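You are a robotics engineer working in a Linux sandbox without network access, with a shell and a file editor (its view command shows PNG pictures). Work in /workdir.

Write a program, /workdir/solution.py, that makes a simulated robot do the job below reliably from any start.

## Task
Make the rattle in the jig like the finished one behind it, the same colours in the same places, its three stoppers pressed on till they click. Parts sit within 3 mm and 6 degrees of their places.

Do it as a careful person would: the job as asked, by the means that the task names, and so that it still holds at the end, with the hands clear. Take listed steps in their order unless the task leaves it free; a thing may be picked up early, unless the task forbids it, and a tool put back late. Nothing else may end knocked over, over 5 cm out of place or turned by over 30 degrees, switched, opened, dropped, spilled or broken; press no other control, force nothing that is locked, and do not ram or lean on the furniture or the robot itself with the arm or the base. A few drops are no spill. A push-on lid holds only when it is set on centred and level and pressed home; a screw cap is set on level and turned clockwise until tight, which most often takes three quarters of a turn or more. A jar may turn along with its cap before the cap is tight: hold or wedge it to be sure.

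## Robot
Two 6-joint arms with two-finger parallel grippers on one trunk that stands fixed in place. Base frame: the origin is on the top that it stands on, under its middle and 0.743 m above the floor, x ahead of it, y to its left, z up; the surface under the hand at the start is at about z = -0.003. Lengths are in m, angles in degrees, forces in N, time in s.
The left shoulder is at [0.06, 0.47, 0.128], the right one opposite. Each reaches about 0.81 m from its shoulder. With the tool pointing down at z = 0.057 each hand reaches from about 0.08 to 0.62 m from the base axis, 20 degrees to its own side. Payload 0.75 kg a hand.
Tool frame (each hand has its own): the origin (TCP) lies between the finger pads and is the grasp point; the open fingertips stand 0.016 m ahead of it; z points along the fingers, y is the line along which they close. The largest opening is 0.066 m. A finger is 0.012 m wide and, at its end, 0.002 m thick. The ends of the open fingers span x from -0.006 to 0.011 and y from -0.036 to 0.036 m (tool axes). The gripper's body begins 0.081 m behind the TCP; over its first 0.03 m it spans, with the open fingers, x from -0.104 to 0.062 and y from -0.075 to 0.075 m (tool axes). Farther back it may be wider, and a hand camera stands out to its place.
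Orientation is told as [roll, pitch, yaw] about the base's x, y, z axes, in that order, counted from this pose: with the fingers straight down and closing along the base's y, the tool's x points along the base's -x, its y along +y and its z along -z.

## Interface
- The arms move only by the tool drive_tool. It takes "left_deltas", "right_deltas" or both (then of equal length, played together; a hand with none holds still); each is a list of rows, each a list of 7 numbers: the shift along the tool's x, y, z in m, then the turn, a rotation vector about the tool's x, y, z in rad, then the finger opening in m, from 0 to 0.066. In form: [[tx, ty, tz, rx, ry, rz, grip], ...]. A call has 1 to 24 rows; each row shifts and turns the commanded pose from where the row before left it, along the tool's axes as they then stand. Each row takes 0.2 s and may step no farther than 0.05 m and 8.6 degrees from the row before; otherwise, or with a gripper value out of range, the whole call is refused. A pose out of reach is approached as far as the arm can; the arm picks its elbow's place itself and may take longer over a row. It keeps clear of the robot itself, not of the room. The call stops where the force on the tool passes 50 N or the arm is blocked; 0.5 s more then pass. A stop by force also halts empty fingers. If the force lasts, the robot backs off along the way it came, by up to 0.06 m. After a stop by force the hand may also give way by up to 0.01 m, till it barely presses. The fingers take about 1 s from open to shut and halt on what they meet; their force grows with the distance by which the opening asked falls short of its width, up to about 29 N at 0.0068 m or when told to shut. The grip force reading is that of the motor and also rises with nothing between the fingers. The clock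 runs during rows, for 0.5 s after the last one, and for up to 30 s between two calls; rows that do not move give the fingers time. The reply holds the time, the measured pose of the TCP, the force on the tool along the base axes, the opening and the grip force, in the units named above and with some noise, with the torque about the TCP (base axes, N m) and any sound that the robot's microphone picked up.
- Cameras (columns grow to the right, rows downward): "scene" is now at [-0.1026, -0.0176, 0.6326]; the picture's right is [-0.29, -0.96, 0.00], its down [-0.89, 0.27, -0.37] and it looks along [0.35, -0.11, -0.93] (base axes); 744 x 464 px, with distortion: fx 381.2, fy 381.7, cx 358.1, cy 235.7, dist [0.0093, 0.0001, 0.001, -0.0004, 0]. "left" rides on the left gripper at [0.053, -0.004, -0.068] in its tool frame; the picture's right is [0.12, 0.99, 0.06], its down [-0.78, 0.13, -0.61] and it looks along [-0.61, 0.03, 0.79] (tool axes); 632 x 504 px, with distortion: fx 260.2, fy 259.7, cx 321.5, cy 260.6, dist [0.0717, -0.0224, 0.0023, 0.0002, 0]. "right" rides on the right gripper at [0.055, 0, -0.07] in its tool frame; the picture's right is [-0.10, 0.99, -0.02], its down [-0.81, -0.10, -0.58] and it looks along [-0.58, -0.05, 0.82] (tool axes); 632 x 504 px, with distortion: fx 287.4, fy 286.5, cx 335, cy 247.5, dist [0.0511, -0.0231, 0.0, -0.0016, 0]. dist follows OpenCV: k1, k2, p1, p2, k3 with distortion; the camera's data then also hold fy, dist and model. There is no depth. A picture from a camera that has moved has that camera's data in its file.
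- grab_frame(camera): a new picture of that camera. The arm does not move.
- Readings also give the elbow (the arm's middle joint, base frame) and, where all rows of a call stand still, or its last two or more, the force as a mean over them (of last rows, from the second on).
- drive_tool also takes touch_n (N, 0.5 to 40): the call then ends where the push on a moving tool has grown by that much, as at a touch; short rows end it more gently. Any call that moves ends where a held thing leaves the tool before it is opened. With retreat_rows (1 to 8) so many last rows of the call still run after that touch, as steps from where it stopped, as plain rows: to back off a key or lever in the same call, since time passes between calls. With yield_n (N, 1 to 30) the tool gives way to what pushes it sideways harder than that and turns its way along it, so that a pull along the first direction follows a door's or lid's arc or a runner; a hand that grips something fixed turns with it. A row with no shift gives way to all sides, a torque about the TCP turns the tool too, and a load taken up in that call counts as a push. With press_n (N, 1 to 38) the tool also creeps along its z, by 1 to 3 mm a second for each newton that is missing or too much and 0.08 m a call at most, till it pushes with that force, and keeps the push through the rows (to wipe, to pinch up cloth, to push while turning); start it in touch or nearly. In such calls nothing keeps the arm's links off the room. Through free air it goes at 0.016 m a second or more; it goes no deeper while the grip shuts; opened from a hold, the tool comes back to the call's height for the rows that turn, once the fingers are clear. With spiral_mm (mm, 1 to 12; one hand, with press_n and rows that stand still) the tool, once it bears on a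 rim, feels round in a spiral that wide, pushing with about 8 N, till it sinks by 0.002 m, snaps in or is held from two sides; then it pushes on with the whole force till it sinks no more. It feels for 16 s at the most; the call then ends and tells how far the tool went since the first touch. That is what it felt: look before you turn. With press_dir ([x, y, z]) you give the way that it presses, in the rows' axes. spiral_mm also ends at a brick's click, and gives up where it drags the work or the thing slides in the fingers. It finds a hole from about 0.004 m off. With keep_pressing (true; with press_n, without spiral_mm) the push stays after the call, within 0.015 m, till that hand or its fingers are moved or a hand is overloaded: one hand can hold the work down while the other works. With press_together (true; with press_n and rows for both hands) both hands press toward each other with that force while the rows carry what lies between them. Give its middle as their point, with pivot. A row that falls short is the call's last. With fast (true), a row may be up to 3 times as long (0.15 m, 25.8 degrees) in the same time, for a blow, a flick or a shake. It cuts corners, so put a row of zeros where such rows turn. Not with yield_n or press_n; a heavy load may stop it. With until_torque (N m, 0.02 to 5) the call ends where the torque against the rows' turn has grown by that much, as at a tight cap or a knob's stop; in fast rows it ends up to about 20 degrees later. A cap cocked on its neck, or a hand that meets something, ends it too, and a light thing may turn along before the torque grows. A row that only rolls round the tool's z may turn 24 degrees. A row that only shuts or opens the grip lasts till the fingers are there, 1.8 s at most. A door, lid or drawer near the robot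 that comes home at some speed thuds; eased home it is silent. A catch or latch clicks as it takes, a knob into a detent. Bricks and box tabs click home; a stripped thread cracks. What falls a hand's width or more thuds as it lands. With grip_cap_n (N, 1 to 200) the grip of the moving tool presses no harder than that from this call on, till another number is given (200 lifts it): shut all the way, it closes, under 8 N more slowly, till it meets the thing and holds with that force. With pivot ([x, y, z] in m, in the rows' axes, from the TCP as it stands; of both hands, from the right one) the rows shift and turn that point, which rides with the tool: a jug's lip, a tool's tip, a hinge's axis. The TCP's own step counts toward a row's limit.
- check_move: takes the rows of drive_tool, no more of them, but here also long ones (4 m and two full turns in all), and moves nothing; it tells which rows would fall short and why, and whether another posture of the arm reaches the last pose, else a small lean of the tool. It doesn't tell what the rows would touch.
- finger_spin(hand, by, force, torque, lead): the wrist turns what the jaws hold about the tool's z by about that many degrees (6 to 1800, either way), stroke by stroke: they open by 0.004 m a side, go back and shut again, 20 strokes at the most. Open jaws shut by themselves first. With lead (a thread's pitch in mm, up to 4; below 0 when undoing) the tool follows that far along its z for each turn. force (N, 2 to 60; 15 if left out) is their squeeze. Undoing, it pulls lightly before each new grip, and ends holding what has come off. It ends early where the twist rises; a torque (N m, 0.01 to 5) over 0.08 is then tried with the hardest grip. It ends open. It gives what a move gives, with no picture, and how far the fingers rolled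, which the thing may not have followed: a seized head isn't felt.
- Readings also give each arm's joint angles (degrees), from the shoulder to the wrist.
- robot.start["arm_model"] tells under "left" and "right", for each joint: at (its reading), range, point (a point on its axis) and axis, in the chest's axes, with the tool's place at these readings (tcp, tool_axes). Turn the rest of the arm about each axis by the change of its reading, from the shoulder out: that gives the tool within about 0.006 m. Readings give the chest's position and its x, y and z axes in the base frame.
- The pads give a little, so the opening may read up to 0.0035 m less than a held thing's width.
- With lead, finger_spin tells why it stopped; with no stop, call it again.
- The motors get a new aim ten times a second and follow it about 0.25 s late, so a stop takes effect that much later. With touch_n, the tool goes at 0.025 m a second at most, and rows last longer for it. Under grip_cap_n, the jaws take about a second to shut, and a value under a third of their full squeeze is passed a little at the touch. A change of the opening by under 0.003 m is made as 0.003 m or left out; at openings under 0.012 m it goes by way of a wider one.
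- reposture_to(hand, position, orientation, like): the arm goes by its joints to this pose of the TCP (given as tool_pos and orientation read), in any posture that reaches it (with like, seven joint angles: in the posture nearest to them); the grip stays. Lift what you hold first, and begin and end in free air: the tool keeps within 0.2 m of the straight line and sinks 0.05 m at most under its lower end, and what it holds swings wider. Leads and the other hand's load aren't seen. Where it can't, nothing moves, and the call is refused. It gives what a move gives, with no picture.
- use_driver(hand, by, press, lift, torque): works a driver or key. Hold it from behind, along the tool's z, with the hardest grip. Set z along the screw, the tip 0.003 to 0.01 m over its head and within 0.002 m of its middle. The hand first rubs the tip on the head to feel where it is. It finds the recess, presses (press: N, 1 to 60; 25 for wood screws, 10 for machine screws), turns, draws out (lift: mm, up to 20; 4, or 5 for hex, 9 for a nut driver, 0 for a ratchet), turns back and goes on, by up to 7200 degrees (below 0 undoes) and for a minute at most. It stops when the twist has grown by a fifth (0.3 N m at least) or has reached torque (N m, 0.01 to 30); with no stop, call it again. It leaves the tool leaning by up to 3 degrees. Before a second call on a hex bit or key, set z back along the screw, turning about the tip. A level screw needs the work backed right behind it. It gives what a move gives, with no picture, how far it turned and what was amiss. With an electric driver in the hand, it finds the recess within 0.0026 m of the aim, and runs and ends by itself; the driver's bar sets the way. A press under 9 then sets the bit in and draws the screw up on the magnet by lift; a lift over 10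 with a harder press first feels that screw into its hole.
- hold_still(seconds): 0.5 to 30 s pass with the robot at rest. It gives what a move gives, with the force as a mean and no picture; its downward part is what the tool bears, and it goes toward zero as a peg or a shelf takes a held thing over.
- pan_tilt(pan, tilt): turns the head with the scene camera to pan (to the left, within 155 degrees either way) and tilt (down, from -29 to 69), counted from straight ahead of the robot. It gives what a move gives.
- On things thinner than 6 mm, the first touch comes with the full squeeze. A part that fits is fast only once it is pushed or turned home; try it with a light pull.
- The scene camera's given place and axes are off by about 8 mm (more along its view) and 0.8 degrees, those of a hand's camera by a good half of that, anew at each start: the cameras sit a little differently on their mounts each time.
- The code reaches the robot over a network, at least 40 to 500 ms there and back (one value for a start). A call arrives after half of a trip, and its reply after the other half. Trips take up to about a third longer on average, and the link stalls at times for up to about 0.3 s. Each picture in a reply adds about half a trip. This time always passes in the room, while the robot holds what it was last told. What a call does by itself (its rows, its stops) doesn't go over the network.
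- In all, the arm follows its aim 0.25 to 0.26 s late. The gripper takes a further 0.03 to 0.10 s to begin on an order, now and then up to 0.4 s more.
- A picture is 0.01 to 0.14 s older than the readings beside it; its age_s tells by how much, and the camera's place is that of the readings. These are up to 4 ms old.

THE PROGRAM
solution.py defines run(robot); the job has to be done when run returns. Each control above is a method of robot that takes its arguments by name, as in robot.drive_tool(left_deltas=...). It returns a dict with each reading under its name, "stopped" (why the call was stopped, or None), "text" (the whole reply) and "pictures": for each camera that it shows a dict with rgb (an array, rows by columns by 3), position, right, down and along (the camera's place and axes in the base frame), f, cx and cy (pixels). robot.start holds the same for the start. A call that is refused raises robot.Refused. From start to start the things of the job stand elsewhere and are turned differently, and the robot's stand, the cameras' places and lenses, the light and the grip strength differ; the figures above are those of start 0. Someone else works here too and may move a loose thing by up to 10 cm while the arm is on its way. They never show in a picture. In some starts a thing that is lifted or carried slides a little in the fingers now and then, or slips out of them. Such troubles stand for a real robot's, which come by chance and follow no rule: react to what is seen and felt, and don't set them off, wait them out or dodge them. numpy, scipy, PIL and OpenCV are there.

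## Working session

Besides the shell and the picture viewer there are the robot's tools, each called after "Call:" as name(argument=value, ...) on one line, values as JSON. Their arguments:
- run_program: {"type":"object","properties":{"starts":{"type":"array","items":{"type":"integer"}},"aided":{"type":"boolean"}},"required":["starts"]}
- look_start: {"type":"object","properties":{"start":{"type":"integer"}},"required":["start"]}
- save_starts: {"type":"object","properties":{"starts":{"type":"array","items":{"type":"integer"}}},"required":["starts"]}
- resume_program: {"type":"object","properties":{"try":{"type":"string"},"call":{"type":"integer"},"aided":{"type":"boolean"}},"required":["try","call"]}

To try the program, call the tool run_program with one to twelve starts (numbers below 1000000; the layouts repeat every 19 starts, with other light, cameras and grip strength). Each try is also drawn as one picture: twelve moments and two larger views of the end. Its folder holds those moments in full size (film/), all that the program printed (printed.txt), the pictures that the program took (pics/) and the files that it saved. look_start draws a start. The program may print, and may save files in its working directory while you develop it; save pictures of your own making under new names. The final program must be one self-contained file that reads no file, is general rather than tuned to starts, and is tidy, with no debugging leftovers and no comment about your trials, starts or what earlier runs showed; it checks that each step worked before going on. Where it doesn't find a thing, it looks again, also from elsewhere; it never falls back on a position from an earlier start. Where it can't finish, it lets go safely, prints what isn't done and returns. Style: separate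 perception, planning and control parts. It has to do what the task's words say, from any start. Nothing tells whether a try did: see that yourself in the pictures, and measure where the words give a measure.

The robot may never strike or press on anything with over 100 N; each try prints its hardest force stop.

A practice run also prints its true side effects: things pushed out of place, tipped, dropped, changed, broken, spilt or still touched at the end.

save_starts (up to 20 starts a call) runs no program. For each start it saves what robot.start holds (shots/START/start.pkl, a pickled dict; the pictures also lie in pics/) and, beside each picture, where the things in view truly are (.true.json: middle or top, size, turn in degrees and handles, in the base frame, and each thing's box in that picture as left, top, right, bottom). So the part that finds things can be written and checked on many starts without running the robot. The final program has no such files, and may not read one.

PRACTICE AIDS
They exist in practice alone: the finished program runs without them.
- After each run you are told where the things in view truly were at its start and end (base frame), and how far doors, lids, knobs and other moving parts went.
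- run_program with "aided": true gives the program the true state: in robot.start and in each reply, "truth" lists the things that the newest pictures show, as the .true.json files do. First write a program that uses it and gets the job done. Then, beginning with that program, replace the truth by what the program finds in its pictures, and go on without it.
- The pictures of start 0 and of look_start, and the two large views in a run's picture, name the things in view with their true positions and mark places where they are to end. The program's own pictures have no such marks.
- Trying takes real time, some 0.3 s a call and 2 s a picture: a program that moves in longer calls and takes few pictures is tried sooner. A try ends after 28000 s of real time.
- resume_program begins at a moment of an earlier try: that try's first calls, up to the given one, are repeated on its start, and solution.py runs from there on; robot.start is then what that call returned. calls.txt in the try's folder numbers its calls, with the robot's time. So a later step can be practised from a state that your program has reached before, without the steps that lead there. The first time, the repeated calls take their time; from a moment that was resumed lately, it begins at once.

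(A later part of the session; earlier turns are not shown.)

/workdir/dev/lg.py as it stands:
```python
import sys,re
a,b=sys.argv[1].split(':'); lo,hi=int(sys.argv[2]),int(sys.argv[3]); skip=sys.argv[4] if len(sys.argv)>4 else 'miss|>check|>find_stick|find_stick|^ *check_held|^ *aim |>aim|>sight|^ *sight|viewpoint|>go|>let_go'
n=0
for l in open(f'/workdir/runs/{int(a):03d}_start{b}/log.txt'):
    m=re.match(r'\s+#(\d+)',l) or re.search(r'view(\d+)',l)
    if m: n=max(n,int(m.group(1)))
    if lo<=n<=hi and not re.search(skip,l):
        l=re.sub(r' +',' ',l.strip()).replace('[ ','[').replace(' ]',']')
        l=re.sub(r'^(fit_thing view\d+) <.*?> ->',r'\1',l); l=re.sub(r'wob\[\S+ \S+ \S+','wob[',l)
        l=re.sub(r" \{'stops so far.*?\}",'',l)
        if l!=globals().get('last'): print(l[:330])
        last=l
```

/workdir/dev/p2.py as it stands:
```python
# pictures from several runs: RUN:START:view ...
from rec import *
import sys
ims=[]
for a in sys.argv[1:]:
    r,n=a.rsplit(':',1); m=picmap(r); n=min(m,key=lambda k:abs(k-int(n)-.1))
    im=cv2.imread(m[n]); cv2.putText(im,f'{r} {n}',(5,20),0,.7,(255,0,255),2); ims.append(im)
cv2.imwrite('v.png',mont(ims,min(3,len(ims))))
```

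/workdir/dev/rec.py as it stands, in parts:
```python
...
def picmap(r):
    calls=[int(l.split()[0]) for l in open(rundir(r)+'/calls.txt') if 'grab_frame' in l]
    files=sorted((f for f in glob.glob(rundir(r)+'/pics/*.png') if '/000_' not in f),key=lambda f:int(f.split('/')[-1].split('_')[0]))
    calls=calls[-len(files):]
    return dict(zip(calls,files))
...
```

```bash
cd /workdir; cd dev; cat cr.py why.py jb.py | head -120; python3 lg.py 58:323 860 900 | cut -c1-200 | head -70
```

```text
# crops around a base-frame point or pixel: RUN:START:view@x,y,z(mm) or @u,v ; -> v.png
from jb import *
import sys
ims=[]
for a in sys.argv[1:]:
    a,p=a.split('@'); r,n=a.rsplit(':',1); m=picmap(r); n=min(m,key=lambda k:abs(k-int(n)-.1)); p=np.array(eval(p),float)
    im=cv2.imread(m[n])
    if len(p)==3: p=pview(job(r,max(n,60)),r,n).project(p/1e3)
    c=cv2.resize(cv2.getRectSubPix(im,(130,130),tuple(map(float,p))),None,fx=3,fy=3,interpolation=cv2.INTER_CUBIC)
    cv2.putText(c,f'{r} {n}',(5,20),0,.6,(255,0,255),2); ims.append(c)
cv2.imwrite('v.png',mont(ims,min(4,len(ims))))
# why.py RUN:START:view@x,y,z@look ... : what the detector makes of a place
from jb import *
import sys
for a in sys.argv[1:]:
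    a,p,look=a.split('@'); r,n=a.rsplit(':',1); n=int(n); p=np.array(eval(p),float)/1e3; j=job(r,max(n,60)); v=j.bench.open_table(pview(j,r,n))
    sp=find_spots(v,look,frame(origin=[*p[:2],j.calibration.table+.014]),(.15,.15))
    k=min(range(len(sp)),key=lambda k:length(sp[k][1]-p)) if sp else None
    t=fit_thing(v,Thing(look,frame(np.eye(3)*j.calibration.scale,p)),np.radians(1.5),.01,.007)
    c=v.sample(inner_pixels(v,t))
    print(a,look,'rank',k,sp and (round(sp[k][0],2),round(length(sp[k][1]-p)*1e3)),'top',[round(float(s[0]),2) for s in sp[:5]],'fit',round(t.score,2),'contrast',outline_contrast(v,t)[0].round(2),'hue',np.median(warmth(c)).round(2),'rec',round(float(recognised(v,t)),2), np.median(c,0).round())
# job(RUN,n): Assembler restored from the last snapshot before call n; pview(job,RUN,n): placed view
from rec import *
import json
def _un(x):
    if isinstance(x,tuple) and len(x)==5 and isinstance(x[0],str) and x[0]=='THING': return Thing(*x[1:])
    return type(x)(map(_un,x)) if isinstance(x,(list,tuple)) else x
def job(r,n=1e9):
    st=raw(r)['start']; sn=(raw(r)['snap'][:1]+[s for s in raw(r)['snap'] if s['n']<=n])[-1]; j=object.__new__(Assembler)
    j.calibration=Calibration({s:Kinematics(st['arm_model'][s],st['chest position']) for s in SIDES},None); j.bench=Bench(j.calibration); j.planner=Planner(j.bench)
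    R=type('R',(),{'start':st}); j.arms={s:Arm(R,s,j.calibration) for s in SIDES}
    for o,d in zip([j,j.calibration,j.bench,j.arms['left'],j.arms['right']],sn['state']): o.__dict__.update({k:_un(v) for k,v in d.items()})
    j.arm=j.arms[sn['side']]; return j
def pview(j,r,n):
    f=picfile(r,n); d=json.load(open(f[:-3]+'json')); d['rgb']=cv2.imread(f)[...,::-1]; v=View(f[:-4].split('_')[-1],d); v.n=n; j.calibration.place(v)
    if v.name=='scene': return v
    v.opening=.066; return v.without(finger_bodies(v))
#861 t1207 r n24 [344.9 -229.6 131.] [3.8, -5.0, 103.6] F [-9.2, -6.4, -2.4] w66.0>66.0/0.1
#862 t1209 r n7 [482.1 -301.1 132.1] [2.5, -5.7, 86.1] F [-14.2, -4.2, -3.4] w66.0>66.0/0.0
#863 t1209 r n1 [481.6 -300. 130.3] [3.1, -5.7, 86.1] F [-14.7, -4.9, -2.7] w66.0>66.0/0.0
go -> [488.5 -303.1 122.5]y89t[0. 0.] 0.1s
travel bias*10 [1. 2.2 -4.2 1.5 3.9 -1.5]
#865 t1211 r n6 [543.1 -301.3 130.3] [3.0, -6.0, 87.1] F [-19.7, -5.7, -4.4] w66.0>66.0/0.1
#866 t1212 r n1 [543.7 -303.4 129.7] [3.1, -6.0, 87.1] F [20.9, 7.8, 2.5] w66.0>66.0/0.1
go -> [548.5 -304.7 122.5]y89t[0. 0.] 0.0s
inspect -> [] 1.0s
>inspect [524.8 -447. 9.7] 0.18
travel bias*10 [0.1 -6.3 7.7 -0.1 -4.4 -2.]
#868 t1215 r n8 [494.2 -421.2 130.3] [3.0, -5.5, 70.6] F [16.6, 0.7, 0.9] w66.0>66.0/0.0
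#869 t1216 r n1 [496.9 -421.2 130.1] [2.9, -5.9, 70.3] F [-13.5, -0.2, -2.5] w66.0>66.0/0.0
go -> [502.9 -426. 122.5]y73t[0. 0.] 0.0s
travel bias*10 [-0.5 3.2 -4. 0.8 -0.4 0.7]
#871 t1218 r n6 [556.1 -440.8 128.6] [2.9, -6.1, 70.9] F [-17.6, 0.1, -3.6] w66.0>66.0/0.1
#872 t1219 r n1 [556. -440.9 128.7] [2.8, -6.1, 71.1] F [20.0, 0.1, 0.7] w66.0>66.0/0.0
go -> [560.3 -443.8 122.5]y73t[0. 0.] 0.0s
inspect -> [] 0.7s
>inspect [6.3 -485.4 9.7] 0.18
travel bias*10 [1.7 -1.4 -3.3 -1.9 3.3 2.]
#874 t1225 r n24 [229.8 -434.6 154.3] [-30.4, -12.9, -80.1] F [10.5, 3.8, -1.0] w66.0>66.0/0.2
#875 t1227 r n6 [179.5 -436.9 162.2] [-38.0, -15.9, -104.3] F [10.5, 2.8, -0.9] w66.0>66.0/0.0
#876 t1228 r n1 [177.8 -437. 163.4] [-37.8, -15.4, -105.0] F [9.7, 2.5, -0.5] w66.0>66.0/0.0
go -> [186.2 -452.7 158.]y-116t[-35.4 -10.2] 0.1s
!! go NoWay('the right arm has no clear way')
inspect -> [] 13.0s
>inspect [236.8 -77.3 9.7] 0.18
travel bias*10 [-0. -0.7 -1.1 0.9 4.1 3.2]
#878 t1246 r n24 [257.2 -241.6 134.9] [-4.9, -6.7, 47.4] F [-4.0, -6.9, -1.5] w66.0>66.0/0.1
#879 t1249 r n14 [199.2 -91.7 129.5] [3.5, -5.5, 132.3] F [-5.6, -10.7, -3.6] w66.0>66.0/0.1
#880 t1250 r n1 [199.9 -89.3 128.8] [2.8, -5.6, 133.0] F [-3.9, -11.5, -0.8] w66.0>66.0/0.1
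go -> [208.1 -87.2 122.5]y-224t[0. 0.] 0.1s
travel bias*10 [-0.9 3.5 -6.3 1.2 4. -2.]
#882 t1252 r n6 [243.2 -45.1 130.] [2.9, -5.8, 133.7] F [-7.7, -14.0, -4.2] w66.0>66.0/0.0
#883 t1253 r n1 [244.2 -46.8 128.2] [3.0, -6.0, 133.4] F [7.2, 17.3, 1.8] w66.0>66.0/0.1
go -> [250. -44.3 122.5]y-224t[0. 0.] 0.0s
inspect -> [] 3.0s
>inspect [505.7 -187.8 9.7] 0.18
travel bias*10 [-1.2 -1.9 -0.8 0.1 1. -0.6]
#885 t1260 r n17 [470.1 -183.7 203.7] [2.7, -5.7, 102.1] F [-18.6, -10.6, -9.0] w66.0>66.0/0.1
#886 t1261 r n1 [469.3 -181.5 200.4] [2.9, -5.9, 102.3] F [-2.7, -2.0, 2.5] w66.0>66.0/0.1
go -> [476.2 -180.3 192.5]y-258t[0. 0.] 0.1s
travel bias*10 [1.4 2.8 -2.6 2.1 0.2 0.4]
#888 t1262 r n5 [506.5 -181.4 202.4] [-4.9, -8.7, 102.6] F [-14.7, -8.6, -4.6] w66.0>66.0/0.1
#889 t1263 r n1 [506.6 -181.6 202.4] [-4.9, -8.7, 102.5] F [-3.9, -1.9, -0.6] w66.0>66.0/0.0
go -> [513.1 -181.3 195.9]y-258t[6.7 4.3] 0.1s
inspect -> [] 0.9s
>inspect [-12.9 -226.1 9.7] 0.18
travel bias*10 [0.7 2.7 -7.5 -1.4 6.1 2.3]
#891 t1270 r n24 [-38.2 -260.4 151.5] [3.2, -5.4, 173.5] F [-3.1, 11.4, 1.0] w66.0>66.0/0.2
#892 t1271 r n2 [-38.5 -260.7 151.4] [3.2, -5.4, 173.6] F [-2.6, 10.4, 0.7] w66.0>66.0/0.1
#893 t1272 r n2 [-39.8 -262.3 127.3] [3.2, -5.2, 173.6] F [1.9, 1.2, 6.1] w66.0>66.0/0.0
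go -> [-28.1 -252.4 122.5]y-183t[0. 0.] 0.4s
travel bias*10 [-4.7 2.9 -1.4 1.2 0.9 -3.]
#895 t1274 r n6 [-31.9 -200.4 125.] [3.1, -5.4, 172.9] F [1.8, -10.0, -0.9] w66.0>66.0/0.0
#896 t1274 r n1 [-33.5 -200.3 127.1] [2.7, -5.8, 173.2] F [-0.1, 5.0, -4.0] w66.0>66.0/0.1
go -> [-24.6 -192.5 122.5]y-183t[0. 0.] 0.0s
inspect -> [] 1.3s
>inspect [366.4 -67.7 9.7] 0.18
travel bias*10 [-1.7 1.6 -4.3 -0.9 2.9 -1.6]
#898 t1280 r n19 [331.5 -73.6 129.7] [2.9, -5.5, 120.8] F [-11.0, -13.7, -3.8] w66.0>66.0/0.2
#899 t1280 r n1 [330.6 -72.9 130.5] [3.1, -5.8, 120.7] F [-10.1, -14.3, -3.8] w66.0>66.0/0.0
go -> [336.2 -70.9 122.5]y-237t[0. 0.] 0.0s
travel bias*10 [-0.2 1.2 -3.7 2.7 2.1 0.6]
```

```bash
cd /workdir/dev; python3 lg.py 58:323 520 1100 '^(#|go|travel|settle|>settle|glide)' | cut -c1-170 | head -150
```

```text
#520 t709 r n1 [232.9 -59.7 88.4] [1.6, 5.2, 1.1] F [5.0, 8.3, 2.0] w9.2>15.1/20.3
miss [-0.9 -0.6 -0.1] dq*10 [0.4 -1.7 3. 0.8 -1.4 0.5] lag [1. 0.4 1. -1. -1. 1.]
>aim 0
>check_held
fit_thing view521 <orange [235.6 -56.9 71.7] ax[2.4 -5.3 57.] q0.47> 14/30 sw0.96 0.0s
fit_thing view521 <orange [235.6 -56.9 71.7] ax[2.3 -5.5 57.] q0.52> 16/31 sw0.94 0.0s
fit_thing view521 <sunlit orange [237. -57.4 71.3] ax[1.7 -0.2 57.3] q0.58> 31/53 sw-0.11 0.0s
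held <orange [4.8 0.7 10.6] ax[-2.5 -6.3 -56.9] q0.52>
check_held -> view521 0.1s
>find_stick view521
learn_from_jig view521 None -> [239.3 -77.5 -4.6]y-86t[-0. 0.] 197/269 wob[ 0.3 0.2 -0.5 0.6 1.1 -0.] tab-4.1 s1.013 0.1s
find_stick -> [239.3 -77.5 -4.6]y-86t[-0. 0.] 0.1s
aim-pose [2.4 -0. -4.]
aim -> [242.7 -57.3 78.2]y4t[0.7 -0.6] 0.2s
#522 t710 r n1 [234.4 -60.4 87.8] [1.2, 4.5, 0.6] F [1.1, 1.7, 0.5] w9.2>15.1/19.6
miss [-0.7 -0.4 -0.3] dq*10 [1.4 0.3 0.3 -2. 1.6 6.7] lag [1. 0.4 1. -1. -1. 1.]
#523 t711 r n1 [234.5 -60.4 87.8] [1.2, 4.5, 0.6] F [1.3, -0.1, -0.4] w9.2>15.1/19.3
miss [-0.5 -0.5 -0.] dq*10 [-0.1 0.1 -0.1 1.2 1.9 -0.5] lag [1. 0.4 1. -1. -1. 1.]
#524 t712 r n1 [235. -60.5 87.7] [1.2, 4.3, 0.6] F [-2.0, -4.1, -0.7] w9.2>15.1/19.5
miss [-0. -0.5 -0.] dq*10 [0.2 -0.3 0.6 -0.9 0.6 0.4] lag [1. 0.4 1. -1. -1. 1.]
#525 t714 r n7 [239.5 -56.5 85.5] [3.0, 4.3, 1.0] F [4.2, 6.1, 19.6] w9.2>15.2/20.3
miss [3.8 3.4 11.3] dq*10 [-2.3 -9.5 -7.6 -1. 0.9 -2.1] lag [-1. 3.6 1. 1. -1. -1.]
>aim 0
>check_held
fit_thing view526 <orange [242.8 -54.2 69.3] ax[-0.3 -6.3 56.9] q0.73> 22/29 sw-0.07 0.0s
fit_thing view526 <orange [242.7 -54.2 69.3] ax[-0.4 -6.4 56.9] q0.73> 22/29 sw-0.05 0.0s
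fit_thing view526 <sunlit orange [242.1 -53.6 70.1] ax[11.1 -7. 55.8] q0.64> 36/56 sw0.08 0.0s
held <orange [4.2 -0.4 10.2] ax[-0.8 -5.5 -57.] q0.73>
check_held -> view526 0.1s
>find_stick view526
learn_from_jig view526 None -> [239.2 -76.9 -3.9]y-86t[0. -0.3] 238/322 wob[ 0.2 -0.4 0.3 0.9 1. -0.] tab-4.1 s1.013 0.1s
find_stick -> [239.2 -76.9 -3.9]y-86t[0. -0.3] 0.1s
aim-pose [-5.1 -2.4 -0.9]
aim -> [241.5 -56.3 78.6]y4t[1.5 0.8] 0.2s
#527 t715 r n1 [239.6 -56.8 85.3] [3.1, 4.4, 0.9] F [-1.9, -7.0, -4.0] w9.2>15.1/19.2
miss [0.1 -0.3 -3.2] dq*10 [-0.9 1.4 4.4 1.4 -6.2 -0.3] lag [-1. -2.3 -1. 1. 1. -1.]
#528 t716 r n2 [234.1 -59.2 87.1] [2.1, 4.9, 1.3] F [7.2, 14.0, -2.3] w9.2>15.1/19.5
miss [-0. -0.4 -8.6] dq*10 [-0.6 11.6 -1. 1. 0. -3.3] lag [1. -3.6 0.7 -1. 1. 1.]
>aim 0
>check_held
fit_thing view529 <orange [235.3 -57.4 72.5] ax[2.8 -6.5 56.9] q0.53> 16/30 sw1.47 0.0s
fit_thing view529 <orange [235.3 -57.4 72.5] ax[2.8 -6.6 56.8] q0.53> 16/30 sw1.47 0.0s
fit_thing view529 <sunlit orange [237.3 -57. 71.3] ax[9.6 -4.2 56.3] q0.57> 30/53 sw-0.12 0.0s
held <orange [6.1 -0.4 8.7] ax[-3.3 -6.9 -56.8] q0.53>
check_held -> view529 0.1s
>find_stick view529
learn_from_jig view529 None -> [239.3 -78. -4.3]y-86t[-0. -0.] 191/265 wob[ 0.4 0.2 -0.2 1. 0.9 -0.] tab-4.1 s1.013 0.1s
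find_stick -> [239.3 -78. -4.3]y-86t[-0. -0.] 0.1s
aim-pose [2.5 -0.2 -4.3]
aim -> [243.9 -56.8 76.7]y4t[1. -0.1] 0.2s
#530 t717 r n1 [234. -59.5 87.9] [1.9, 4.5, 1.4] F [6.7, 11.4, -0.8] w9.2>15.1/19.8
miss [-2.4 -0. 0.9] dq*10 [1.9 -1.1 -0.1 2.1 3.2 0.1] lag [1. -3.6 0.7 -1. -1. 1.]
#531 t718 r n1 [237.6 -59.3 87.] [2.4, 4.4, 1.0] F [-5.1, -8.3, 1.7] w9.2>15.1/19.7
miss [0.9 0.2 1.4] dq*10 [0.3 -3.1 2.3 -3.1 -4.2 4.1] lag [-1. 3.6 -1. 1. -1. -1.]
#532 t718 r n1 [237.8 -59.1 86.5] [2.3, 4.6, 1.0] F [-4.1, -9.3, -0.3] w9.2>15.1/20.1
miss [1.2 0.4 -0.5] dq*10 [-0.7 2. -2. -1.1 0.2 -0.2] lag [-1. 3.6 -1. 1. 1. -1.]
#533 t719 r n1 [235.7 -59.5 87.2] [2.1, 5.3, 0.9] F [-6.0, -12.4, -2.1] w9.2>15.1/19.7
miss [-0.9 -0.2 0.5] dq*10 [-0.2 0.4 -1.7 2.7 4.1 0.4] lag [-1. 3.6 -1. 1. 1. -1.]
#534 t720 r n1 [236.9 -58.9 86.8] [2.2, 4.9, 1.0] F [-1.9, -3.8, 1.5] w9.2>15.1/18.9
miss [0.2 0.5 -0.3] dq*10 [0.3 0.5 -0.2 -1. -1.3 -0.6] lag [-1. 3.6 -1. -1. -1. 1.]
#535 t722 r n7 [235.9 -58.9 84.] [2.9, 4.7, 1.5] F [1.7, 3.0, 21.6] w9.2>15.1/19.6
miss [-0.9 0.4 11.2] dq*10 [0.2 -12.4 -2.9 2.6 7.9 -3.7] lag [1. 3.6 1. -1. -1. -1.]
>aim 0
>check_held
fit_thing view536 <orange [236.2 -56.9 70.6] ax[5.4 -8. 56.5] q0.58> 18/31 sw1.12 0.0s
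fit_thing view536 <orange [236.2 -57. 70.6] ax[6.1 -7.1 56.5] q0.45> 14/31 sw1.14 0.0s
fit_thing view536 <sunlit orange [236.6 -56.2 70.7] ax[13.4 -7.6 55.2] q0.54> 29/54 sw0.21 0.0s
held <orange [6.9 -0.3 7.4] ax[-5.8 -7.8 -56.5] q0.58>
check_held -> view536 0.1s
>find_stick view536
learn_from_jig view536 None -> [239.1 -77.5 -4.2]y-86t[0. -0.1] 175/251 wob[ 0.2 -0.1 -0.1 1. 0.9 -0.] tab-4.1 s1.013 0.1s
find_stick -> [239.1 -77.5 -4.2]y-86t[0. -0.1] 0.1s
aim-pose [2.1 -0.4 -2.5]
aim -> [245.1 -56.7 75.4]y5t[1.1 0.7] 0.2s
#537 t723 r n1 [235.1 -58.4 82.5] [2.9, 4.5, 1.5] F [-0.7, -1.2, -2.0] w9.2>15.1/19.2
miss [-0.9 0.6 -4.4] dq*10 [2. 2.6 4.9 -1.8 -8.7 2.3] lag [1. -2.4 -1. -0.8 1. -1.]
#538 t724 r n2 [237.9 -60.5 87.6] [2.3, 5.0, 1.3] F [-2.7, -2.6, -7.0] w9.2>15.1/19.9
miss [0.2 -1.3 -5.] dq*10 [-0.6 5.4 1.4 -0.7 0. 2.7] lag [-1. -3.6 -1. 1. 1. -1.]
#539 t725 r n1 [238. -59.2 85.4] [2.8, 4.8, 1.6] F [6.8, 12.3, 3.5] w9.2>15.1/19.7
miss [0.1 -0. 0.8] dq*10 [-0.2 0.6 -2.7 0.2 3.8 -0.9] lag [1. -3.6 1. 1. -1. -1.]
>aim 0
>check_held
fit_thing view540 <orange [238.8 -58.2 72.7] ax[3.2 -5.5 56.9] q0.53> 16/28 sw0.20 0.0s
fit_thing view540 <orange [238.9 -58.1 72.6] ax[4.1 -5.3 56.9] q0.60> 18/29 sw0.12 0.0s
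fit_thing view540 <sunlit orange [239.8 -57.1 71.5] ax[12.5 -5.2 55.7] q0.66> 35/53 sw-0.36 0.0s
held <orange [6.6 -0.9 6.9] ax[-4.6 -5.1 -56.9] q0.60>
check_held -> view540 0.1s
>find_stick view540
learn_from_jig view540 None -> [239.5 -77.7 -4.3]y-86t[-0. -0.1] 217/309 wob[ 0.3 0.2 -0.2 0.9 1.2 -0.] tab-4.0 s1.013 0.1s
find_stick -> [239.5 -77.7 -4.3]y-86t[-0. -0.1] 0.1s
aim-pose [-0.4 0.7 -4.4]
aim -> [244.8 -56. 74.8]y5t[1. 0.5] 0.2s
#541 t726 r n1 [238. -59.2 85.4] [2.9, 4.8, 1.7] F [3.9, 6.4, -0.6] w9.2>15.1/19.7
miss [0.3 -0.7 -0.] dq*10 [-0.2 -0.5 0.8 -1.3 0.3 -0.8] lag [1. -3.6 1. 1. -1. -1.]
#542 t726 r n1 [237.6 -58.8 85.4] [3.4, 4.6, 1.7] F [4.3, 10.7, 0.4] w9.2>15.1/19.9
miss [-0.2 -0.2 0.] dq*10 [0.4 -3. 4.8 -1. -5.8 0.5] lag [1. -3.6 1. 1. -1. -1.]
#543 t729 r n8 [236.7 -57.2 84.2] [3.6, 4.5, 1.8] F [-5.3, -12.4, 20.5] w9.2>15.1/19.5
miss [-1.1 1.4 13.2] dq*10 [1.3 -13.2 -5.8 1.7 10.5 -2.1] lag [1. 3.6 1. -1. -1. 1.]
>aim 0
>check_held
fit_thing view544 <orange [235.9 -56.5 72.3] ax[6.2 -4.6 56.8] q0.53> 16/30 sw1.04 0.0s
fit_thing view544 <orange [236. -56.5 72.3] ax[6.5 -4.9 56.7] q0.55> 17/31 sw1.02 0.0s
fit_thing view544 <sunlit orange [237.7 -56.5 71.7] ax[8. -4.8 56.5] q0.51> 26/51 sw-0.33 0.0s
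held <orange [7.8 -0.8 5.8] ax[-7.3 -4.2 -56.7] q0.55>
check_held -> view544 0.1s
>find_stick view544
learn_from_jig view544 None -> [239.2 -77.6 -4.2]y-86t[0. -0.1] 179/250 wob[ 0. 0.1 -0.1 0.9 1.1 -0.1] tab-4.0 s1.013 0.1s
find_stick -> [239.2 -77.6 -4.2]y-86t[0. -0.1] 0.1s
aim-pose [2.5 -1.2 -4.2]
aim -> [246.1 -55.8 73.9]y5t[1.2 1.3] 0.2s
#545 t730 r n1 [236.8 -57.2 84.4] [3.6, 4.5, 1.7] F [-6.3, -11.2, 3.6] w9.2>15.1/19.8
miss [0.1 0. -2.8] dq*10 [-0.1 1.9 2.7 -0. -4.7 1.] lag [1. -2.4 -1. -0.8 1. 0.6]
#546 t730 r n1 [240.3 -57.4 86.9] [3.7, 4.5, 1.7] F [-5.8, -6.8, -4.2] w9.2>15.1/19.7
miss [1.1 1. -4.2] dq*10 [-0.9 4.8 0.8 0.2 -6.1 0.7] lag [-1. -3.6 -1. 0.7 1. -1.]
#547 t731 r n1 [240.1 -58.1 85.] [3.7, 4.5, 1.9] F [2.0, 4.5, 5.3] w9.2>15.1/19.5
miss [0.9 0.3 1.9] dq*10 [-1.1 -0.4 -3.3 0.5 3.4 -2.1] lag [1. -2.2 1. -1. -1. -1.]
#548 t732 r n1 [240.1 -58.1 84.9] [3.9, 4.3, 1.9] F [-1.7, -2.6, 8.1] w9.2>15.1/20.2
miss [0.9 0.3 1.9] dq*10 [-0.7 -2. -0.5 -0.3 -0.5 -1.7] lag [1. -1. 1. -1. -1. 1.]
#549 t733 r n1 [240. -58.1 84.8] [3.8, 4.3, 1.6] F [2.3, -0.1, 17.9] w9.2>15.1/19.3
miss [0.8 0.3 1.8] dq*10 [-0.4 -1.7 -0.9 -0.9 0.1 1.9] lag [1. 3.6 1. 1. 1. 1.]
>aim 0
>check_held
fit_thing view550 <orange [240.8 -56.7 72.7] ax[3.8 -5.6 56.9] q0.67> 20/28 sw-0.74 0.0s
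fit_thing view550 <sunlit orange [239.4 -56.2 73.6] ax[15.7 -2.8 55.] q0.65> 36/55 sw0.03 0.0s
held <orange [6.5 -0.6 6.3] ax[-4.7 -4.5 -56.9] q0.67>
check_held -> view550 0.1s
>find_stick view550
learn_from_jig view550 None -> [239.2 -77. -4.2]y-86t[-0.1 -0.1] 238/310 wob[ 0.1 -0. -0.2 0.4 0.9 -0.1] tab-4.0 s1.013 0.1s
find_stick -> [239.2 -77. -4.2]y-86t[-0.1 -0.1] 0.1s
aim-pose [-2.6 -0.2 -4.3]
aim -> [244.3 -55.7 74.4]y5t[1.3 1.5] 0.2s
#551 t735 r n8 [243.7 -59.5 66.5] [3.3, 3.6, 1.2] F [8.6, 4.1, 12.9] w9.2>15.1/19.5
miss [5.9 -1. -3.7] dq*10 [-4.1 5.8 -1.7 -7.9 -3.4 -0.3] lag [1. 3.6 1. -0.9 -1. 1.]
>aim 0
>check_held
fit_thing view552 <orange [243.6 -58.3 53.7] ax[1.1 -4. 57.2] q0.50> 16/32 sw-0.07 0.0s
fit_thing view552 <orange [243.9 -58.5 53.5] ax[4.7 -1.8 57.1] q0.45> 14/31 sw-0.38 0.0s
fit_thing view552 <sunlit orange [243.6 -57.3 53.5] ax[3.4 -1.4 57.2] q0.37> 20/54 sw-0.22 0.0s
!! check_held Mishap('the part does not sit in the fingers')
>recover
#553 t737 r n4 [236.8 -61.3 85.2] [2.1, 5.3, 1.7] F [0.2, 0.9, -7.4] w9.2>15.0/19.4
miss [-6.1 -2.2 -11.7] dq*10 [2.7 11.3 5.4 7.8 2.1 -0.3] lag [1. -3.6 -1. 1. 1. -1.]
>set_down
>lay
>go
travel bias*10 [2.1 -1.4 1.3 0.1 -1.2 1.6]
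#554 t740 r n15 [99.5 -160.5 102.4] [1.5, -3.7, 76.9] F [2.6, 11.5, 0.4] w9.2>15.0/19.3
miss [-1.1 -0.6 -0.6] dq*10 [0.6 -1.7 3.1 2.3 -2.8 -2.6] lag [1. -2.8 1. -1. -1. -1.]
#555 t742 r n5 [103.5 -158.7 36.6] [0.3, -3.6, 75.6] F [0.1, 1.7, 6.4] w9.2>15.0/19.1
miss [-0.5 1.4 1.7] dq*10 [1.9 -0.3 -3.8 -1.1 3.9 0.8] lag [-1. 2.8 1. -1. -1. 1.]Traceback (most recent call last):
  File "/workdir/dev/lg.py", line 11, in <module>
    if l!=globals().get('last'): print(l[:330])
                                 ~~~~~^^^^^^^^^
BrokenPipeError: [Errno 32] Broken pipe
```

```bash
cd /workdir/dev; cat lg.py; python3 p2.py 58:323:521 58:323:552 58:323:610 58:323:620; grep -n -E '^(!!|>find |>survey|>recover|>set_down|>mount|mount ->|>pick|find ->)' ../runs/058_start323/log.txt | tail -42 | cut -c1-140
```

```text
import sys,re
a,b=sys.argv[1].split(':'); lo,hi=int(sys.argv[2]),int(sys.argv[3]); skip=sys.argv[4] if len(sys.argv)>4 else 'miss|>check|>find_stick|find_stick|^ *check_held|^ *aim |>aim|>sight|^ *sight|viewpoint|>go|>let_go'
n=0
for l in open(f'/workdir/runs/{int(a):03d}_start{b}/log.txt'):
    m=re.match(r'\s+#(\d+)',l) or re.search(r'view(\d+)',l)
    if m: n=max(n,int(m.group(1)))
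    if lo<=n<=hi and not re.search(skip,l):
        l=re.sub(r' +',' ',l.strip()).replace('[ ','[').replace(' ]',']')
        l=re.sub(r'^(fit_thing view\d+) <.*?> ->',r'\1',l); l=re.sub(r'wob\[\S+ \S+ \S+','wob[',l)
        l=re.sub(r" \{'stops so far.*?\}",'',l)
        if l!=globals().get('last'): print(l[:330])
        last=l
436:mount -> False  4.2s
437:>mount  green 1
554:mount -> True  2.3s
555:>mount  yellow 2
649:mount -> False  4.3s
650:>mount  yellow 2
761:mount -> True  2.3s
762:>mount  white 0
903:mount -> True  5.3s
904:>mount  black 1
1018:mount -> True  3.6s
1019:>mount  blue 2
1140:mount -> True  3.6s
1141:>mount  yellow 0
1245:mount -> False  3.9s
1246:>mount  yellow 0
1351:mount -> True  2.1s
1352:>mount  red 1
1433:mount -> False  4.6s
1434:>mount  red 1
1541:mount -> True  2.2s
1542:>mount  green 2
1621:mount -> False  4.0s
1622:>mount  green 2
1733:mount -> True  2.1s
1734:>mount  orange 0
1957:!! check_held Mishap('the part does not sit in the fingers')
1958:>recover 
1978:>mount  orange 0
2003:mount -> False  0.4s
2004:>mount  orange 0
2150:!! check_held Mishap('the part does not sit in the fingers')
2151:>recover 
2171:>mount  orange 0
2200:mount -> False  0.6s
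2201:>mount  orange 0
2329:mount -> True  4.3s
2349:>mount  orange 1
2479:mount -> True  7.6s
2501:>mount  orange 2
2957:!! go NoWay('the right arm has no clear way')
3542:!! find GiveUp('no orange stopper was found')
```

View /workdir/dev/v.png

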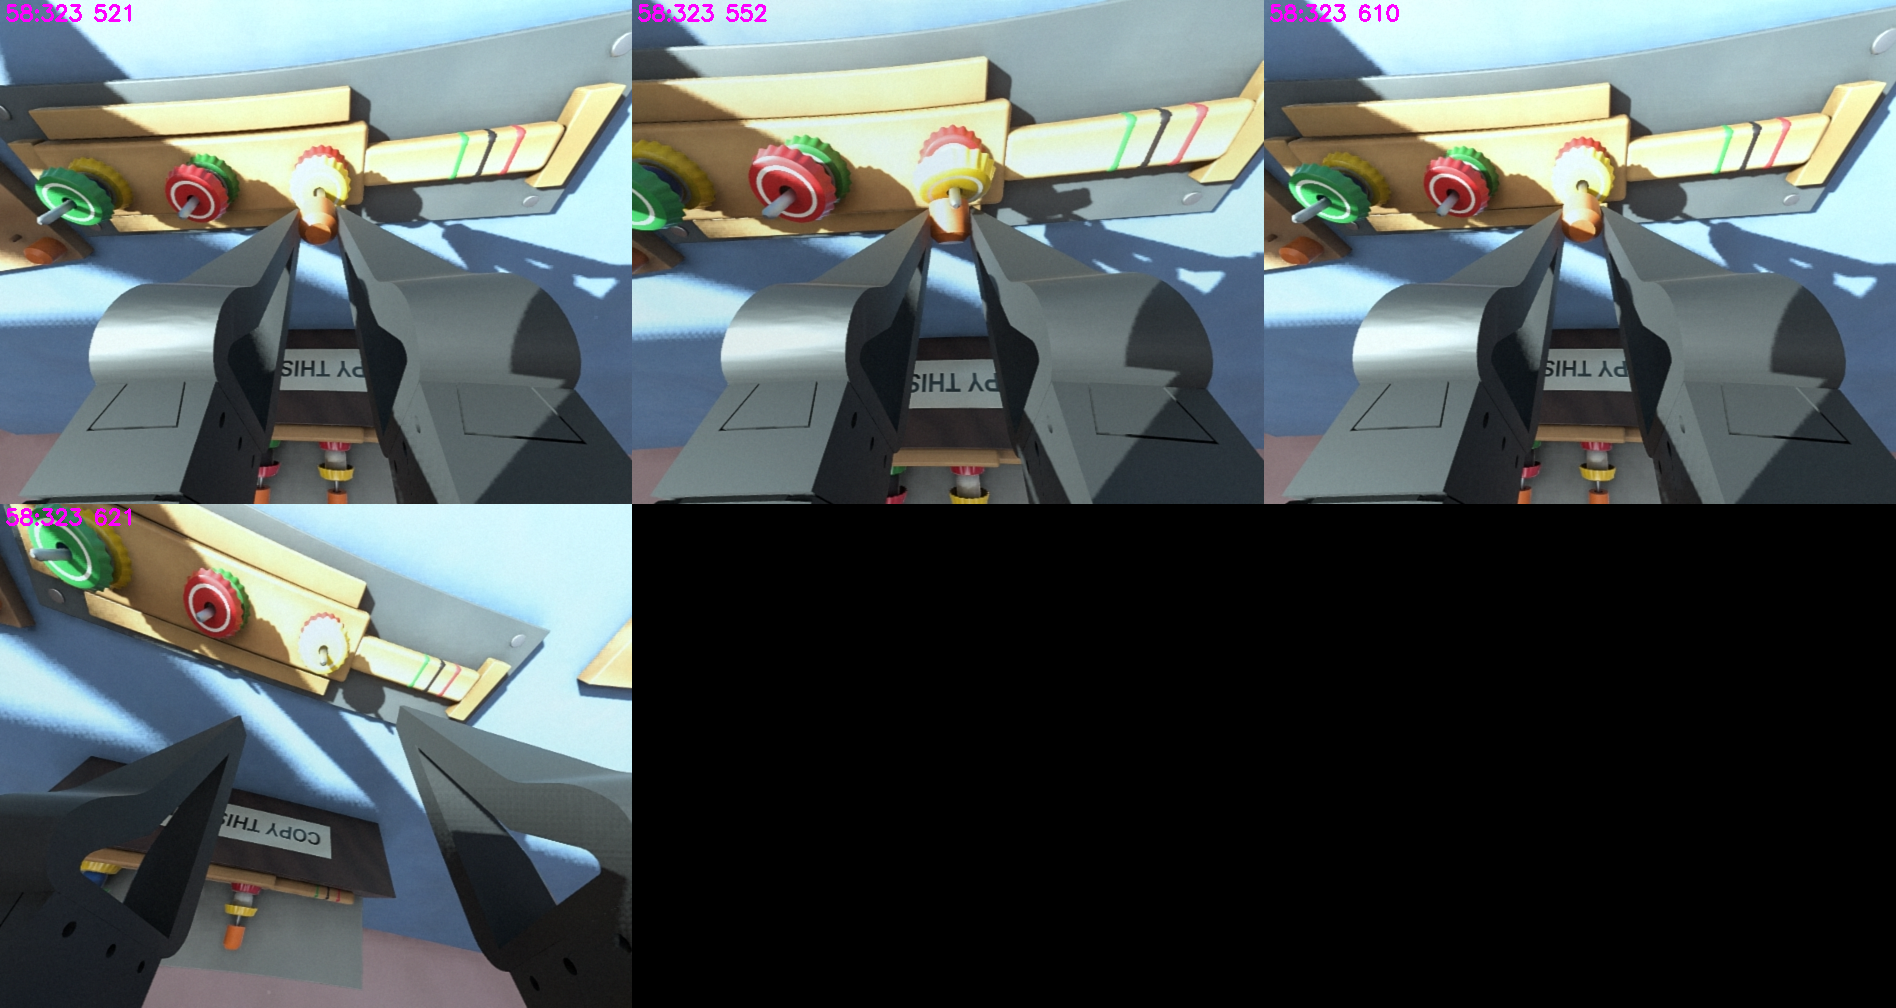

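```bash
cd /workdir/dev; sed -n '2501,2700p' ../runs/058_start323/log.txt | grep -v -E '^\s+#|miss|travel|go ->|>go' | cut -c1-220 | head -50; grep -n -E '>inspect' ../runs/058_start323/log.txt | sed -n '10,24p'
```

```text
>mount  orange 2
 >find  orange
  >inspect  [224.   38.   11.1]
  inspect -> []  3.2s
  >survey  0 60
   >head_view  0 60
   head_view -> view724  0.0s
   learn_from_jig  view724 -> [237.6 -77.   -5. ]y-85t[0.  0.1] 222/262 wob[ 0.   0.   0.2 -0.7 -0.  -0.8 -0.5  0.9  0.4] tab-4.3 s1.011 0.1s
    fit_thing view724 <wood [ 270.5 -347.3   -4.3] ax[ 0.   0.  57.3] q0.00> -> <wood [ 273.6 -352.    -4.3] ax[-0.  -0.  57.3] q0.88> 132/150 sw-1.03 0.0s
    fit_thing view724 <wood [113.9 202.4  -4.3] ax[ 0.   0.  57.3] q0.00> -> <wood [116.  203.4  -4.3] ax[ 0.   0.  57.3] q0.95> 143/150 sw-0.89 0.0s
   find_boards  view724 -> True  0.8s
  survey -> True  2.1s
  >inspect  [226.   40.    9.7]
  inspect -> []  3.7s
  >inspect  [ 262.  -156.     9.7]
  inspect -> []  3.6s
  >survey  -30 66
   >head_view  -30 66
   head_view -> view740  0.0s
   learn_from_jig  view740 -> [234.5 -78.6  -7. ]y-85t[0.1 0.1] 196/243 wob[ 0.1 -0.1  0.2 -1.8 -0.9 -1.8 -0.5  0.9  0.4] tab-4.3 s1.011 0.1s
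    fit_thing view740 <wood [ 266.4 -348.1   -4.3] ax[ 0.   0.  57.3] q0.00> -> <wood [ 269.3 -351.8   -4.3] ax[-0.  -0.  57.3] q0.91> 136/150 sw-1.06 0.0s
    fit_thing view740 <wood [109.6 201.6  -4.3] ax[ 0.   0.  57.3] q0.00> -> <wood [112.3 201.5  -4.3] ax[ 0.   0.  57.3] q0.94> 141/150 sw-1.04 0.0s
   find_boards  view740 -> True  0.7s
  survey -> True  1.9s
  >inspect  [224.   38.    9.7]
  inspect -> []  3.4s
  >survey  30 66
   >head_view  30 66
   head_view -> view750  0.0s
   learn_from_jig  view750 -> [237.7 -73.3  -3.4]y-85t[-0. -0.] 213/261 wob[-0.   0.1  0.2  1.2  1.2  0.4 -0.5  0.9  0.4] tab-4.3 s1.012 0.1s
    fit_thing view750 <wood [115.2 207.8  -4.3] ax[ 0.   0.  57.3] q0.00> -> <wood [116.5 208.2  -4.3] ax[ 0.   0.  57.3] q0.96> 144/150 sw-0.65 0.0s
    fit_thing view750 <wood [ 269.5 -343.2   -4.3] ax[ 0.   0.  57.3] q0.00> -> <wood [ 273.8 -349.5   -4.3] ax[-0.  -0.  57.3] q0.87> 130/150 sw-1.30 0.0s
   find_boards  view750 -> True  0.7s
  survey -> True  1.8s
  >inspect  [228.   42.    9.7]
      ANCHOR right  [251.   70.4  73.7] moved [ 0.1 -0.  -0.4] 0.8999999999999773 0.066 None
  inspect -> []  2.8s
  >inspect  [258.  -90.    9.7]
  inspect -> []  2.7s
  >survey  0 50
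   >head_view  0 50
   head_view -> view767  0.0s
   learn_from_jig  view767 -> [237.9 -76.3  -3.9]y-85t[-0. -0.] 223/263 wob[-0.   0.1  0.  -0.3  0.7 -0.2 -0.5  0.9  0.4] tab-4.3 s1.012 0.1s
    fit_thing view767 <wood [117.2 203.4  -4.3] ax[ 0.   0.  57.3] q0.00> -> <wood [117.8 205.   -4.3] ax[ 0.   0.  57.3] q0.97> 145/150 sw-0.85 0.0s
    fit_thing view767 <wood [ 266.4 -348.    -4.3] ax[ 0.   0.  57.3] q0.00> -> <wood [ 272.4 -352.1   -4.3] ax[-0.  -0.  57.3] q0.92> 138/150 sw-0.95 0.0s
   find_boards  view767 -> True  0.7s
  survey -> True  1.7s
  >inspect  [228.   40.    9.7]
  inspect -> []  3.2s
  >inspect  [ 256.  -336.6    9.7] 0.18
1544:  >inspect  [ 69.5 251.9  20.9]
1736:  >inspect  [ 265.7 -341.    14.8]
2006:  >inspect  [ 110.3 -159.3    5.8]
2026:  >inspect  [ 110.3 -159.3    5.8]
2046:  >inspect  [ 110.3 -159.3    5.8]
2062:  >inspect  [ 275.  -425.1   15.3]
2203:  >inspect  [ 109.9 -159.5    4. ]
2351:  >inspect  [ 114.7 -137.3   11.1]
2369:  >inspect  [ 301.4 -261.7   15.6]
2503:  >inspect  [224.   38.   11.1]
2534:  >inspect  [226.   40.    9.7]
2550:  >inspect  [ 262.  -156.     9.7]
2581:  >inspect  [224.   38.    9.7]
2612:  >inspect  [228.   42.    9.7]
2629:  >inspect  [258.  -90.    9.7]
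```

```bash
cd /workdir/dev; sed -n '2006,2062p;2203,2225p;2351,2369p' ../runs/058_start323/log.txt | grep -v -E 'miss|travel|go ->|>go' | cut -c1-150 | head -70; python3 - <<'E'
from jb import *
m=picmap('58:323'); print([k for k in m if 560<k<600 or 620<k<640 or 665<k<690])
E
```

```text
  >inspect  [ 110.3 -159.3    5.8]
    #567 t760 r n24 [  67.1 -155.8   78.5] [5.5, -2.0, 111.4] F [0.3, -9.9, 1.1] w66.0>66.0/0.1   
    #568 t761 r n1 [  67.3 -154.8   78.3] [5.4, -2.2, 111.6] F [0.2, -0.2, 4.2] w66.0>66.0/0.0   
    #570 t763 r n7 [ 121.6 -138.7   84.3] [0.3, -9.2, 111.2] F [2.4, 13.6, -0.4] w66.0>66.0/0.1   
    #571 t764 r n1 [ 121.6 -138.7   84.2] [0.3, -9.2, 111.2] F [2.8, 13.0, -1.3] w66.0>66.0/0.0   
   locate_part view569 black [ 124.3 -123.3    9.9] -> <black [ 126.7 -112.7   -5.3] ax[ 0.7 -0.8 57.3] q0.72> 36/58 sw-1.10 0.1s
   fit_thing view572 <black [ 126.7 -112.7   -5.3] ax[ 0.7 -0.8 57.3] q0.72> -> <black [ 126.9 -112.8   -7.3] ax[ 1.8 -1.1 57.3] q0.41> 26/64 sw-0.64 
   locate_part view569 sunlit orange [ 116.3 -135.3    9.9] -> <sunlit orange [ 113.9 -139.5   18.8] ax[ 1.1  1.4 57.3] q0.88> 79/96 sw-1.07 0.0s
   fit_thing view572 <sunlit orange [ 113.9 -139.5   18.8] ax[ 1.1  1.4 57.3] q0.88> -> <sunlit orange [ 115.9 -137.2   12.7] ax[ 0.1  2.5 57.2] q0.76
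  inspect -> []  2.3s
  >inspect  [ 110.3 -159.3    5.8]
    #573 t770 r n16 [  97.  -128.5   77.9] [4.6, 4.0, 41.8] F [-2.6, -11.5, -2.2] w66.0>66.0/0.1   
    #574 t771 r n1 [  98.9 -128.    78.2] [4.3, 3.8, 41.9] F [-2.6, -9.6, -0.2] w66.0>66.0/0.0   
    #576 t773 r n7 [ 140.2 -167.8   77.8] [4.5, 3.8, 41.4] F [2.9, 12.4, -0.7] w66.0>66.0/0.1   
    #577 t774 r n1 [ 140.5 -168.1   77.6] [4.7, 3.1, 41.6] F [4.7, 12.3, -0.3] w66.0>66.0/0.0   
   locate_part view575 black [ 120.3 -121.3    9.9] -> <black [ 126.8 -114.7   -3.5] ax[-24.5 -51.8  -0.1] q0.80> 32/64 sw-0.76 0.1s
   fit_thing view578 <black [ 126.8 -114.7   -3.5] ax[-24.5 -51.8  -0.1] q0.80> -> <black [ 127.2 -114.2   -5.3] ax[-27.2 -50.4  -0.2] q0.57> 27/47 sw
   locate_part view578 sunlit orange [ 116.3 -136.3    9.9] -> <sunlit orange [ 115.3 -140.3   17.2] ax[ 0.8  1.7 57.3] q0.85> 75/96 sw-0.98 0.0s
   fit_thing view575 <sunlit orange [ 115.3 -140.3   17.2] ax[ 0.8  1.7 57.3] q0.85> -> <sunlit orange [ 115.1 -135.9   10.6] ax[ 2.1  2.1 57.2] q0.72
  inspect -> []  2.3s
  >inspect  [ 110.3 -159.3    5.8]
    #579 t780 r n19 [  68.2 -176.3   76.7] [2.9, -4.9, 146.2] F [1.9, 10.9, -1.8] w66.0>66.0/0.1   
    #580 t781 r n1 [  67.9 -177.2   77.1] [3.2, -4.8, 146.4] F [1.3, -0.7, -7.6] w66.0>66.0/0.2   
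    #582 t784 r n9 [ 118.2 -126.6   80.4] [4.8, -3.4, 117.1] F [-2.6, -11.1, -1.0] w66.0>66.0/0.1   
    #583 t784 r n1 [ 119.2 -126.7   78.3] [5.0, -3.1, 116.5] F [-0.7, 0.3, 5.2] w66.0>66.0/0.1   
  inspect -> []  2.0s
  >inspect  [ 275.  -425.1   15.3]
  >inspect  [ 109.9 -159.5    4. ]
    #625 t843 r n16 [  85.3 -132.6   76. ] [5.4, 2.6, 61.4] F [2.4, 13.2, -1.9] w66.0>66.0/0.1   
    #626 t843 r n1 [  87.2 -130.4   77.6] [5.3, 2.1, 61.9] F [-1.9, -9.3, -1.1] w66.0>66.0/0.1   
    #628 t846 r n7 [ 137.5 -144.4   77.5] [5.7, 0.4, 76.8] F [1.1, 10.2, -3.3] w66.0>66.0/0.1   
    #629 t846 r n1 [ 137.7 -145.4   77.1] [5.7, 0.4, 76.8] F [2.6, 12.0, -1.7] w66.0>66.0/0.0   
   locate_part view627 black [ 119.9 -121.5    9.5] -> <black [ 126.7 -113.7   -5.7] ax[-0.8 -0.1 57.3] q0.71> 40/64 sw-1.13 0.1s
   fit_thing view630 <black [ 126.7 -113.7   -5.7] ax[-0.8 -0.1 57.3] q0.71> -> <black [ 126.6 -114.9   -7. ] ax[ 0.5 -0.5 57.3] q0.48> 31/64 sw-0.19 
   locate_part view630 black [ 125.9 -123.5    9.5] -> <black [ 125.9 -116.9   -2.7] ax[-27.7 -50.2   0.3] q0.79> 30/64 sw-0.56 0.1s
   fit_thing view627 <black [ 125.9 -116.9   -2.7] ax[-27.7 -50.2   0.3] q0.79> -> <black [ 126.2 -115.1   -4.5] ax[-25.7 -51.2   0.1] q0.69> 44/64 sw
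   locate_part view627 sunlit orange [ 108.9 -161.5    9.5] -> <sunlit orange [ 110.2 -161.2    4.8] ax[ 0.4  0.4 57.3] q0.94> 87/96 sw0.19 0.0s
   fit_thing view630 <sunlit orange [ 110.2 -161.2    4.8] ax[ 0.4  0.4 57.3] q0.94> -> <sunlit orange [ 109.9 -162.     4.8] ax[ 0.4  0.4 57.3] q0.94
   locate_part view627 sunlit orange [ 114.9 -135.5    9.5] -> <sunlit orange [ 112.1 -138.6   17.5] ax[ 1.4  1.1 57.3] q0.82> 71/96 sw-1.03 0.0s
   fit_thing view630 <sunlit orange [ 112.1 -138.6   17.5] ax[ 1.4  1.1 57.3] q0.82> -> <sunlit orange [ 114.7 -137.3   11.1] ax[ 2.6  1.2 57.2] q0.65
  >inspect  [ 114.7 -137.3   11.1]
    #668 t888 r n11 [ 100.1 -106.7  121.9] [4.9, 3.5, 48.1] F [3.0, 13.7, 0.1] w66.0>65.9/0.1   
    #669 t890 r n3 [  99.8 -104.6   86.5] [4.6, 3.5, 47.1] F [-0.5, 1.7, 5.2] w66.0>65.9/0.0   
    #671 t892 r n8 [ 142.2 -123.5   84.2] [6.2, 0.2, 76.7] F [1.4, 10.8, -2.4] w66.0>65.9/0.1   
    #672 t893 r n1 [ 142.2 -123.3   84.3] [6.2, 0.2, 76.7] F [-0.9, -6.5, -3.3] w66.0>65.9/0.0   
   locate_part view670 yellow [238.7  -3.3   9.7] -> <yellow [237.   -4.9  12.2] ax[ 22.6 -11.4  51.4] q0.87> 55/64 sw0.10 0.1s
   fit_thing view673 <yellow [237.   -4.9  12.2] ax[ 22.6 -11.4  51.4] q0.87> -> <yellow [224.1 -13.1  24.2] ax[ 23.6 -10.2  51.2] q0.00> 0/1 sw0.00 0
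  inspect -> []  3.0s
  >inspect  [ 301.4 -261.7   15.6]
[563, 566, 569, 572, 575, 578, 581, 584, 588, 591, 594, 597, 621, 624, 627, 630, 633, 637, 639, 670, 673, 676, 679, 682, 685, 689]
```

```bash
cd /workdir/dev; python3 cr.py 58:323:569@113,-137,4 58:323:572@113,-137,4 58:323:578@113,-137,4 58:323:627@113,-147,4 58:323:630@113,-147,4 58:323:670@113,-137,4 58:323:673@113,-137,4 58:323:724@113,-137,4; python3 lg.py 58:323 554 563 'miss|go' | cut -c1-150
```

```text
#554 t740 r n15 [99.5 -160.5 102.4] [1.5, -3.7, 76.9] F [2.6, 11.5, 0.4] w9.2>15.0/19.3
#555 t742 r n5 [103.5 -158.7 36.6] [0.3, -3.6, 75.6] F [0.1, 1.7, 6.4] w9.2>15.0/19.1
#556 t743 r n1 [104.2 -160.6 22.8] [0.3, -3.4, 75.3] F [-0.8, 1.2, 6.5] w9.2>15.0/19.5
#557 t744 r n2 [105.5 -159.6 20.2] [0.0, -4.0, 74.9] F [-0.8, -4.5, 23.5] w9.2>15.1/19.1
#558 t745 r n3 [108.2 -159.9 17.2] [-0.2, -4.0, 74.9] F [2.7, -1.4, 16.7] w28.2>27.3/0.1 {'grip_cap_n': 200}
#559 t747 r n4 [105. -160. 39.4] [0.0, -3.8, 74.9] F [0.2, 1.3, -8.5] w28.2>28.1/0.0
>mount orange 0
>seated orange 0 0.7
travel bias*10 [-1.6 0.7 0.3 4.4 -0.7 -6.7]
#561 t750 r n12 [236.4 -54.7 129.2] [4.9, 4.7, 26.0] F [-6.8, -13.9, -3.3] w66.0>66.0/0.0
#562 t750 r n1 [238.3 -56. 127.8] [4.7, 4.8, 24.9] F [5.5, 11.9, 1.8] w66.0>66.0/0.0
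learn_from_jig view563 None -> [238.9 -77.6 -4.3]y-86t[-0.2 0.2] 260/362 wob[ 0.1 0.2 -0.4 0.4 0.8 0.3] tab-4.0 s1.013 0.1s
fit_thing view563 <orange [238.2 -55.6 72.] ax[-3. 0.9 57.2] q0.31> 20/64 sw-0.83 0.0s
fit_thing view563 <orange [237.9 -57.4 54.5] ax[-3.1 -1.3 57.2] q0.30> 19/64 sw-2.03 0.0s
fit_thing view563 <sunlit orange [237.5 -57. 55.5] ax[-3.2 -0.4 57.2] q0.38> 36/96 sw-2.22 0.0s
travel bias*10 [-2.4 -3.3 4.4 0.3 -3.6 -1.5]
```

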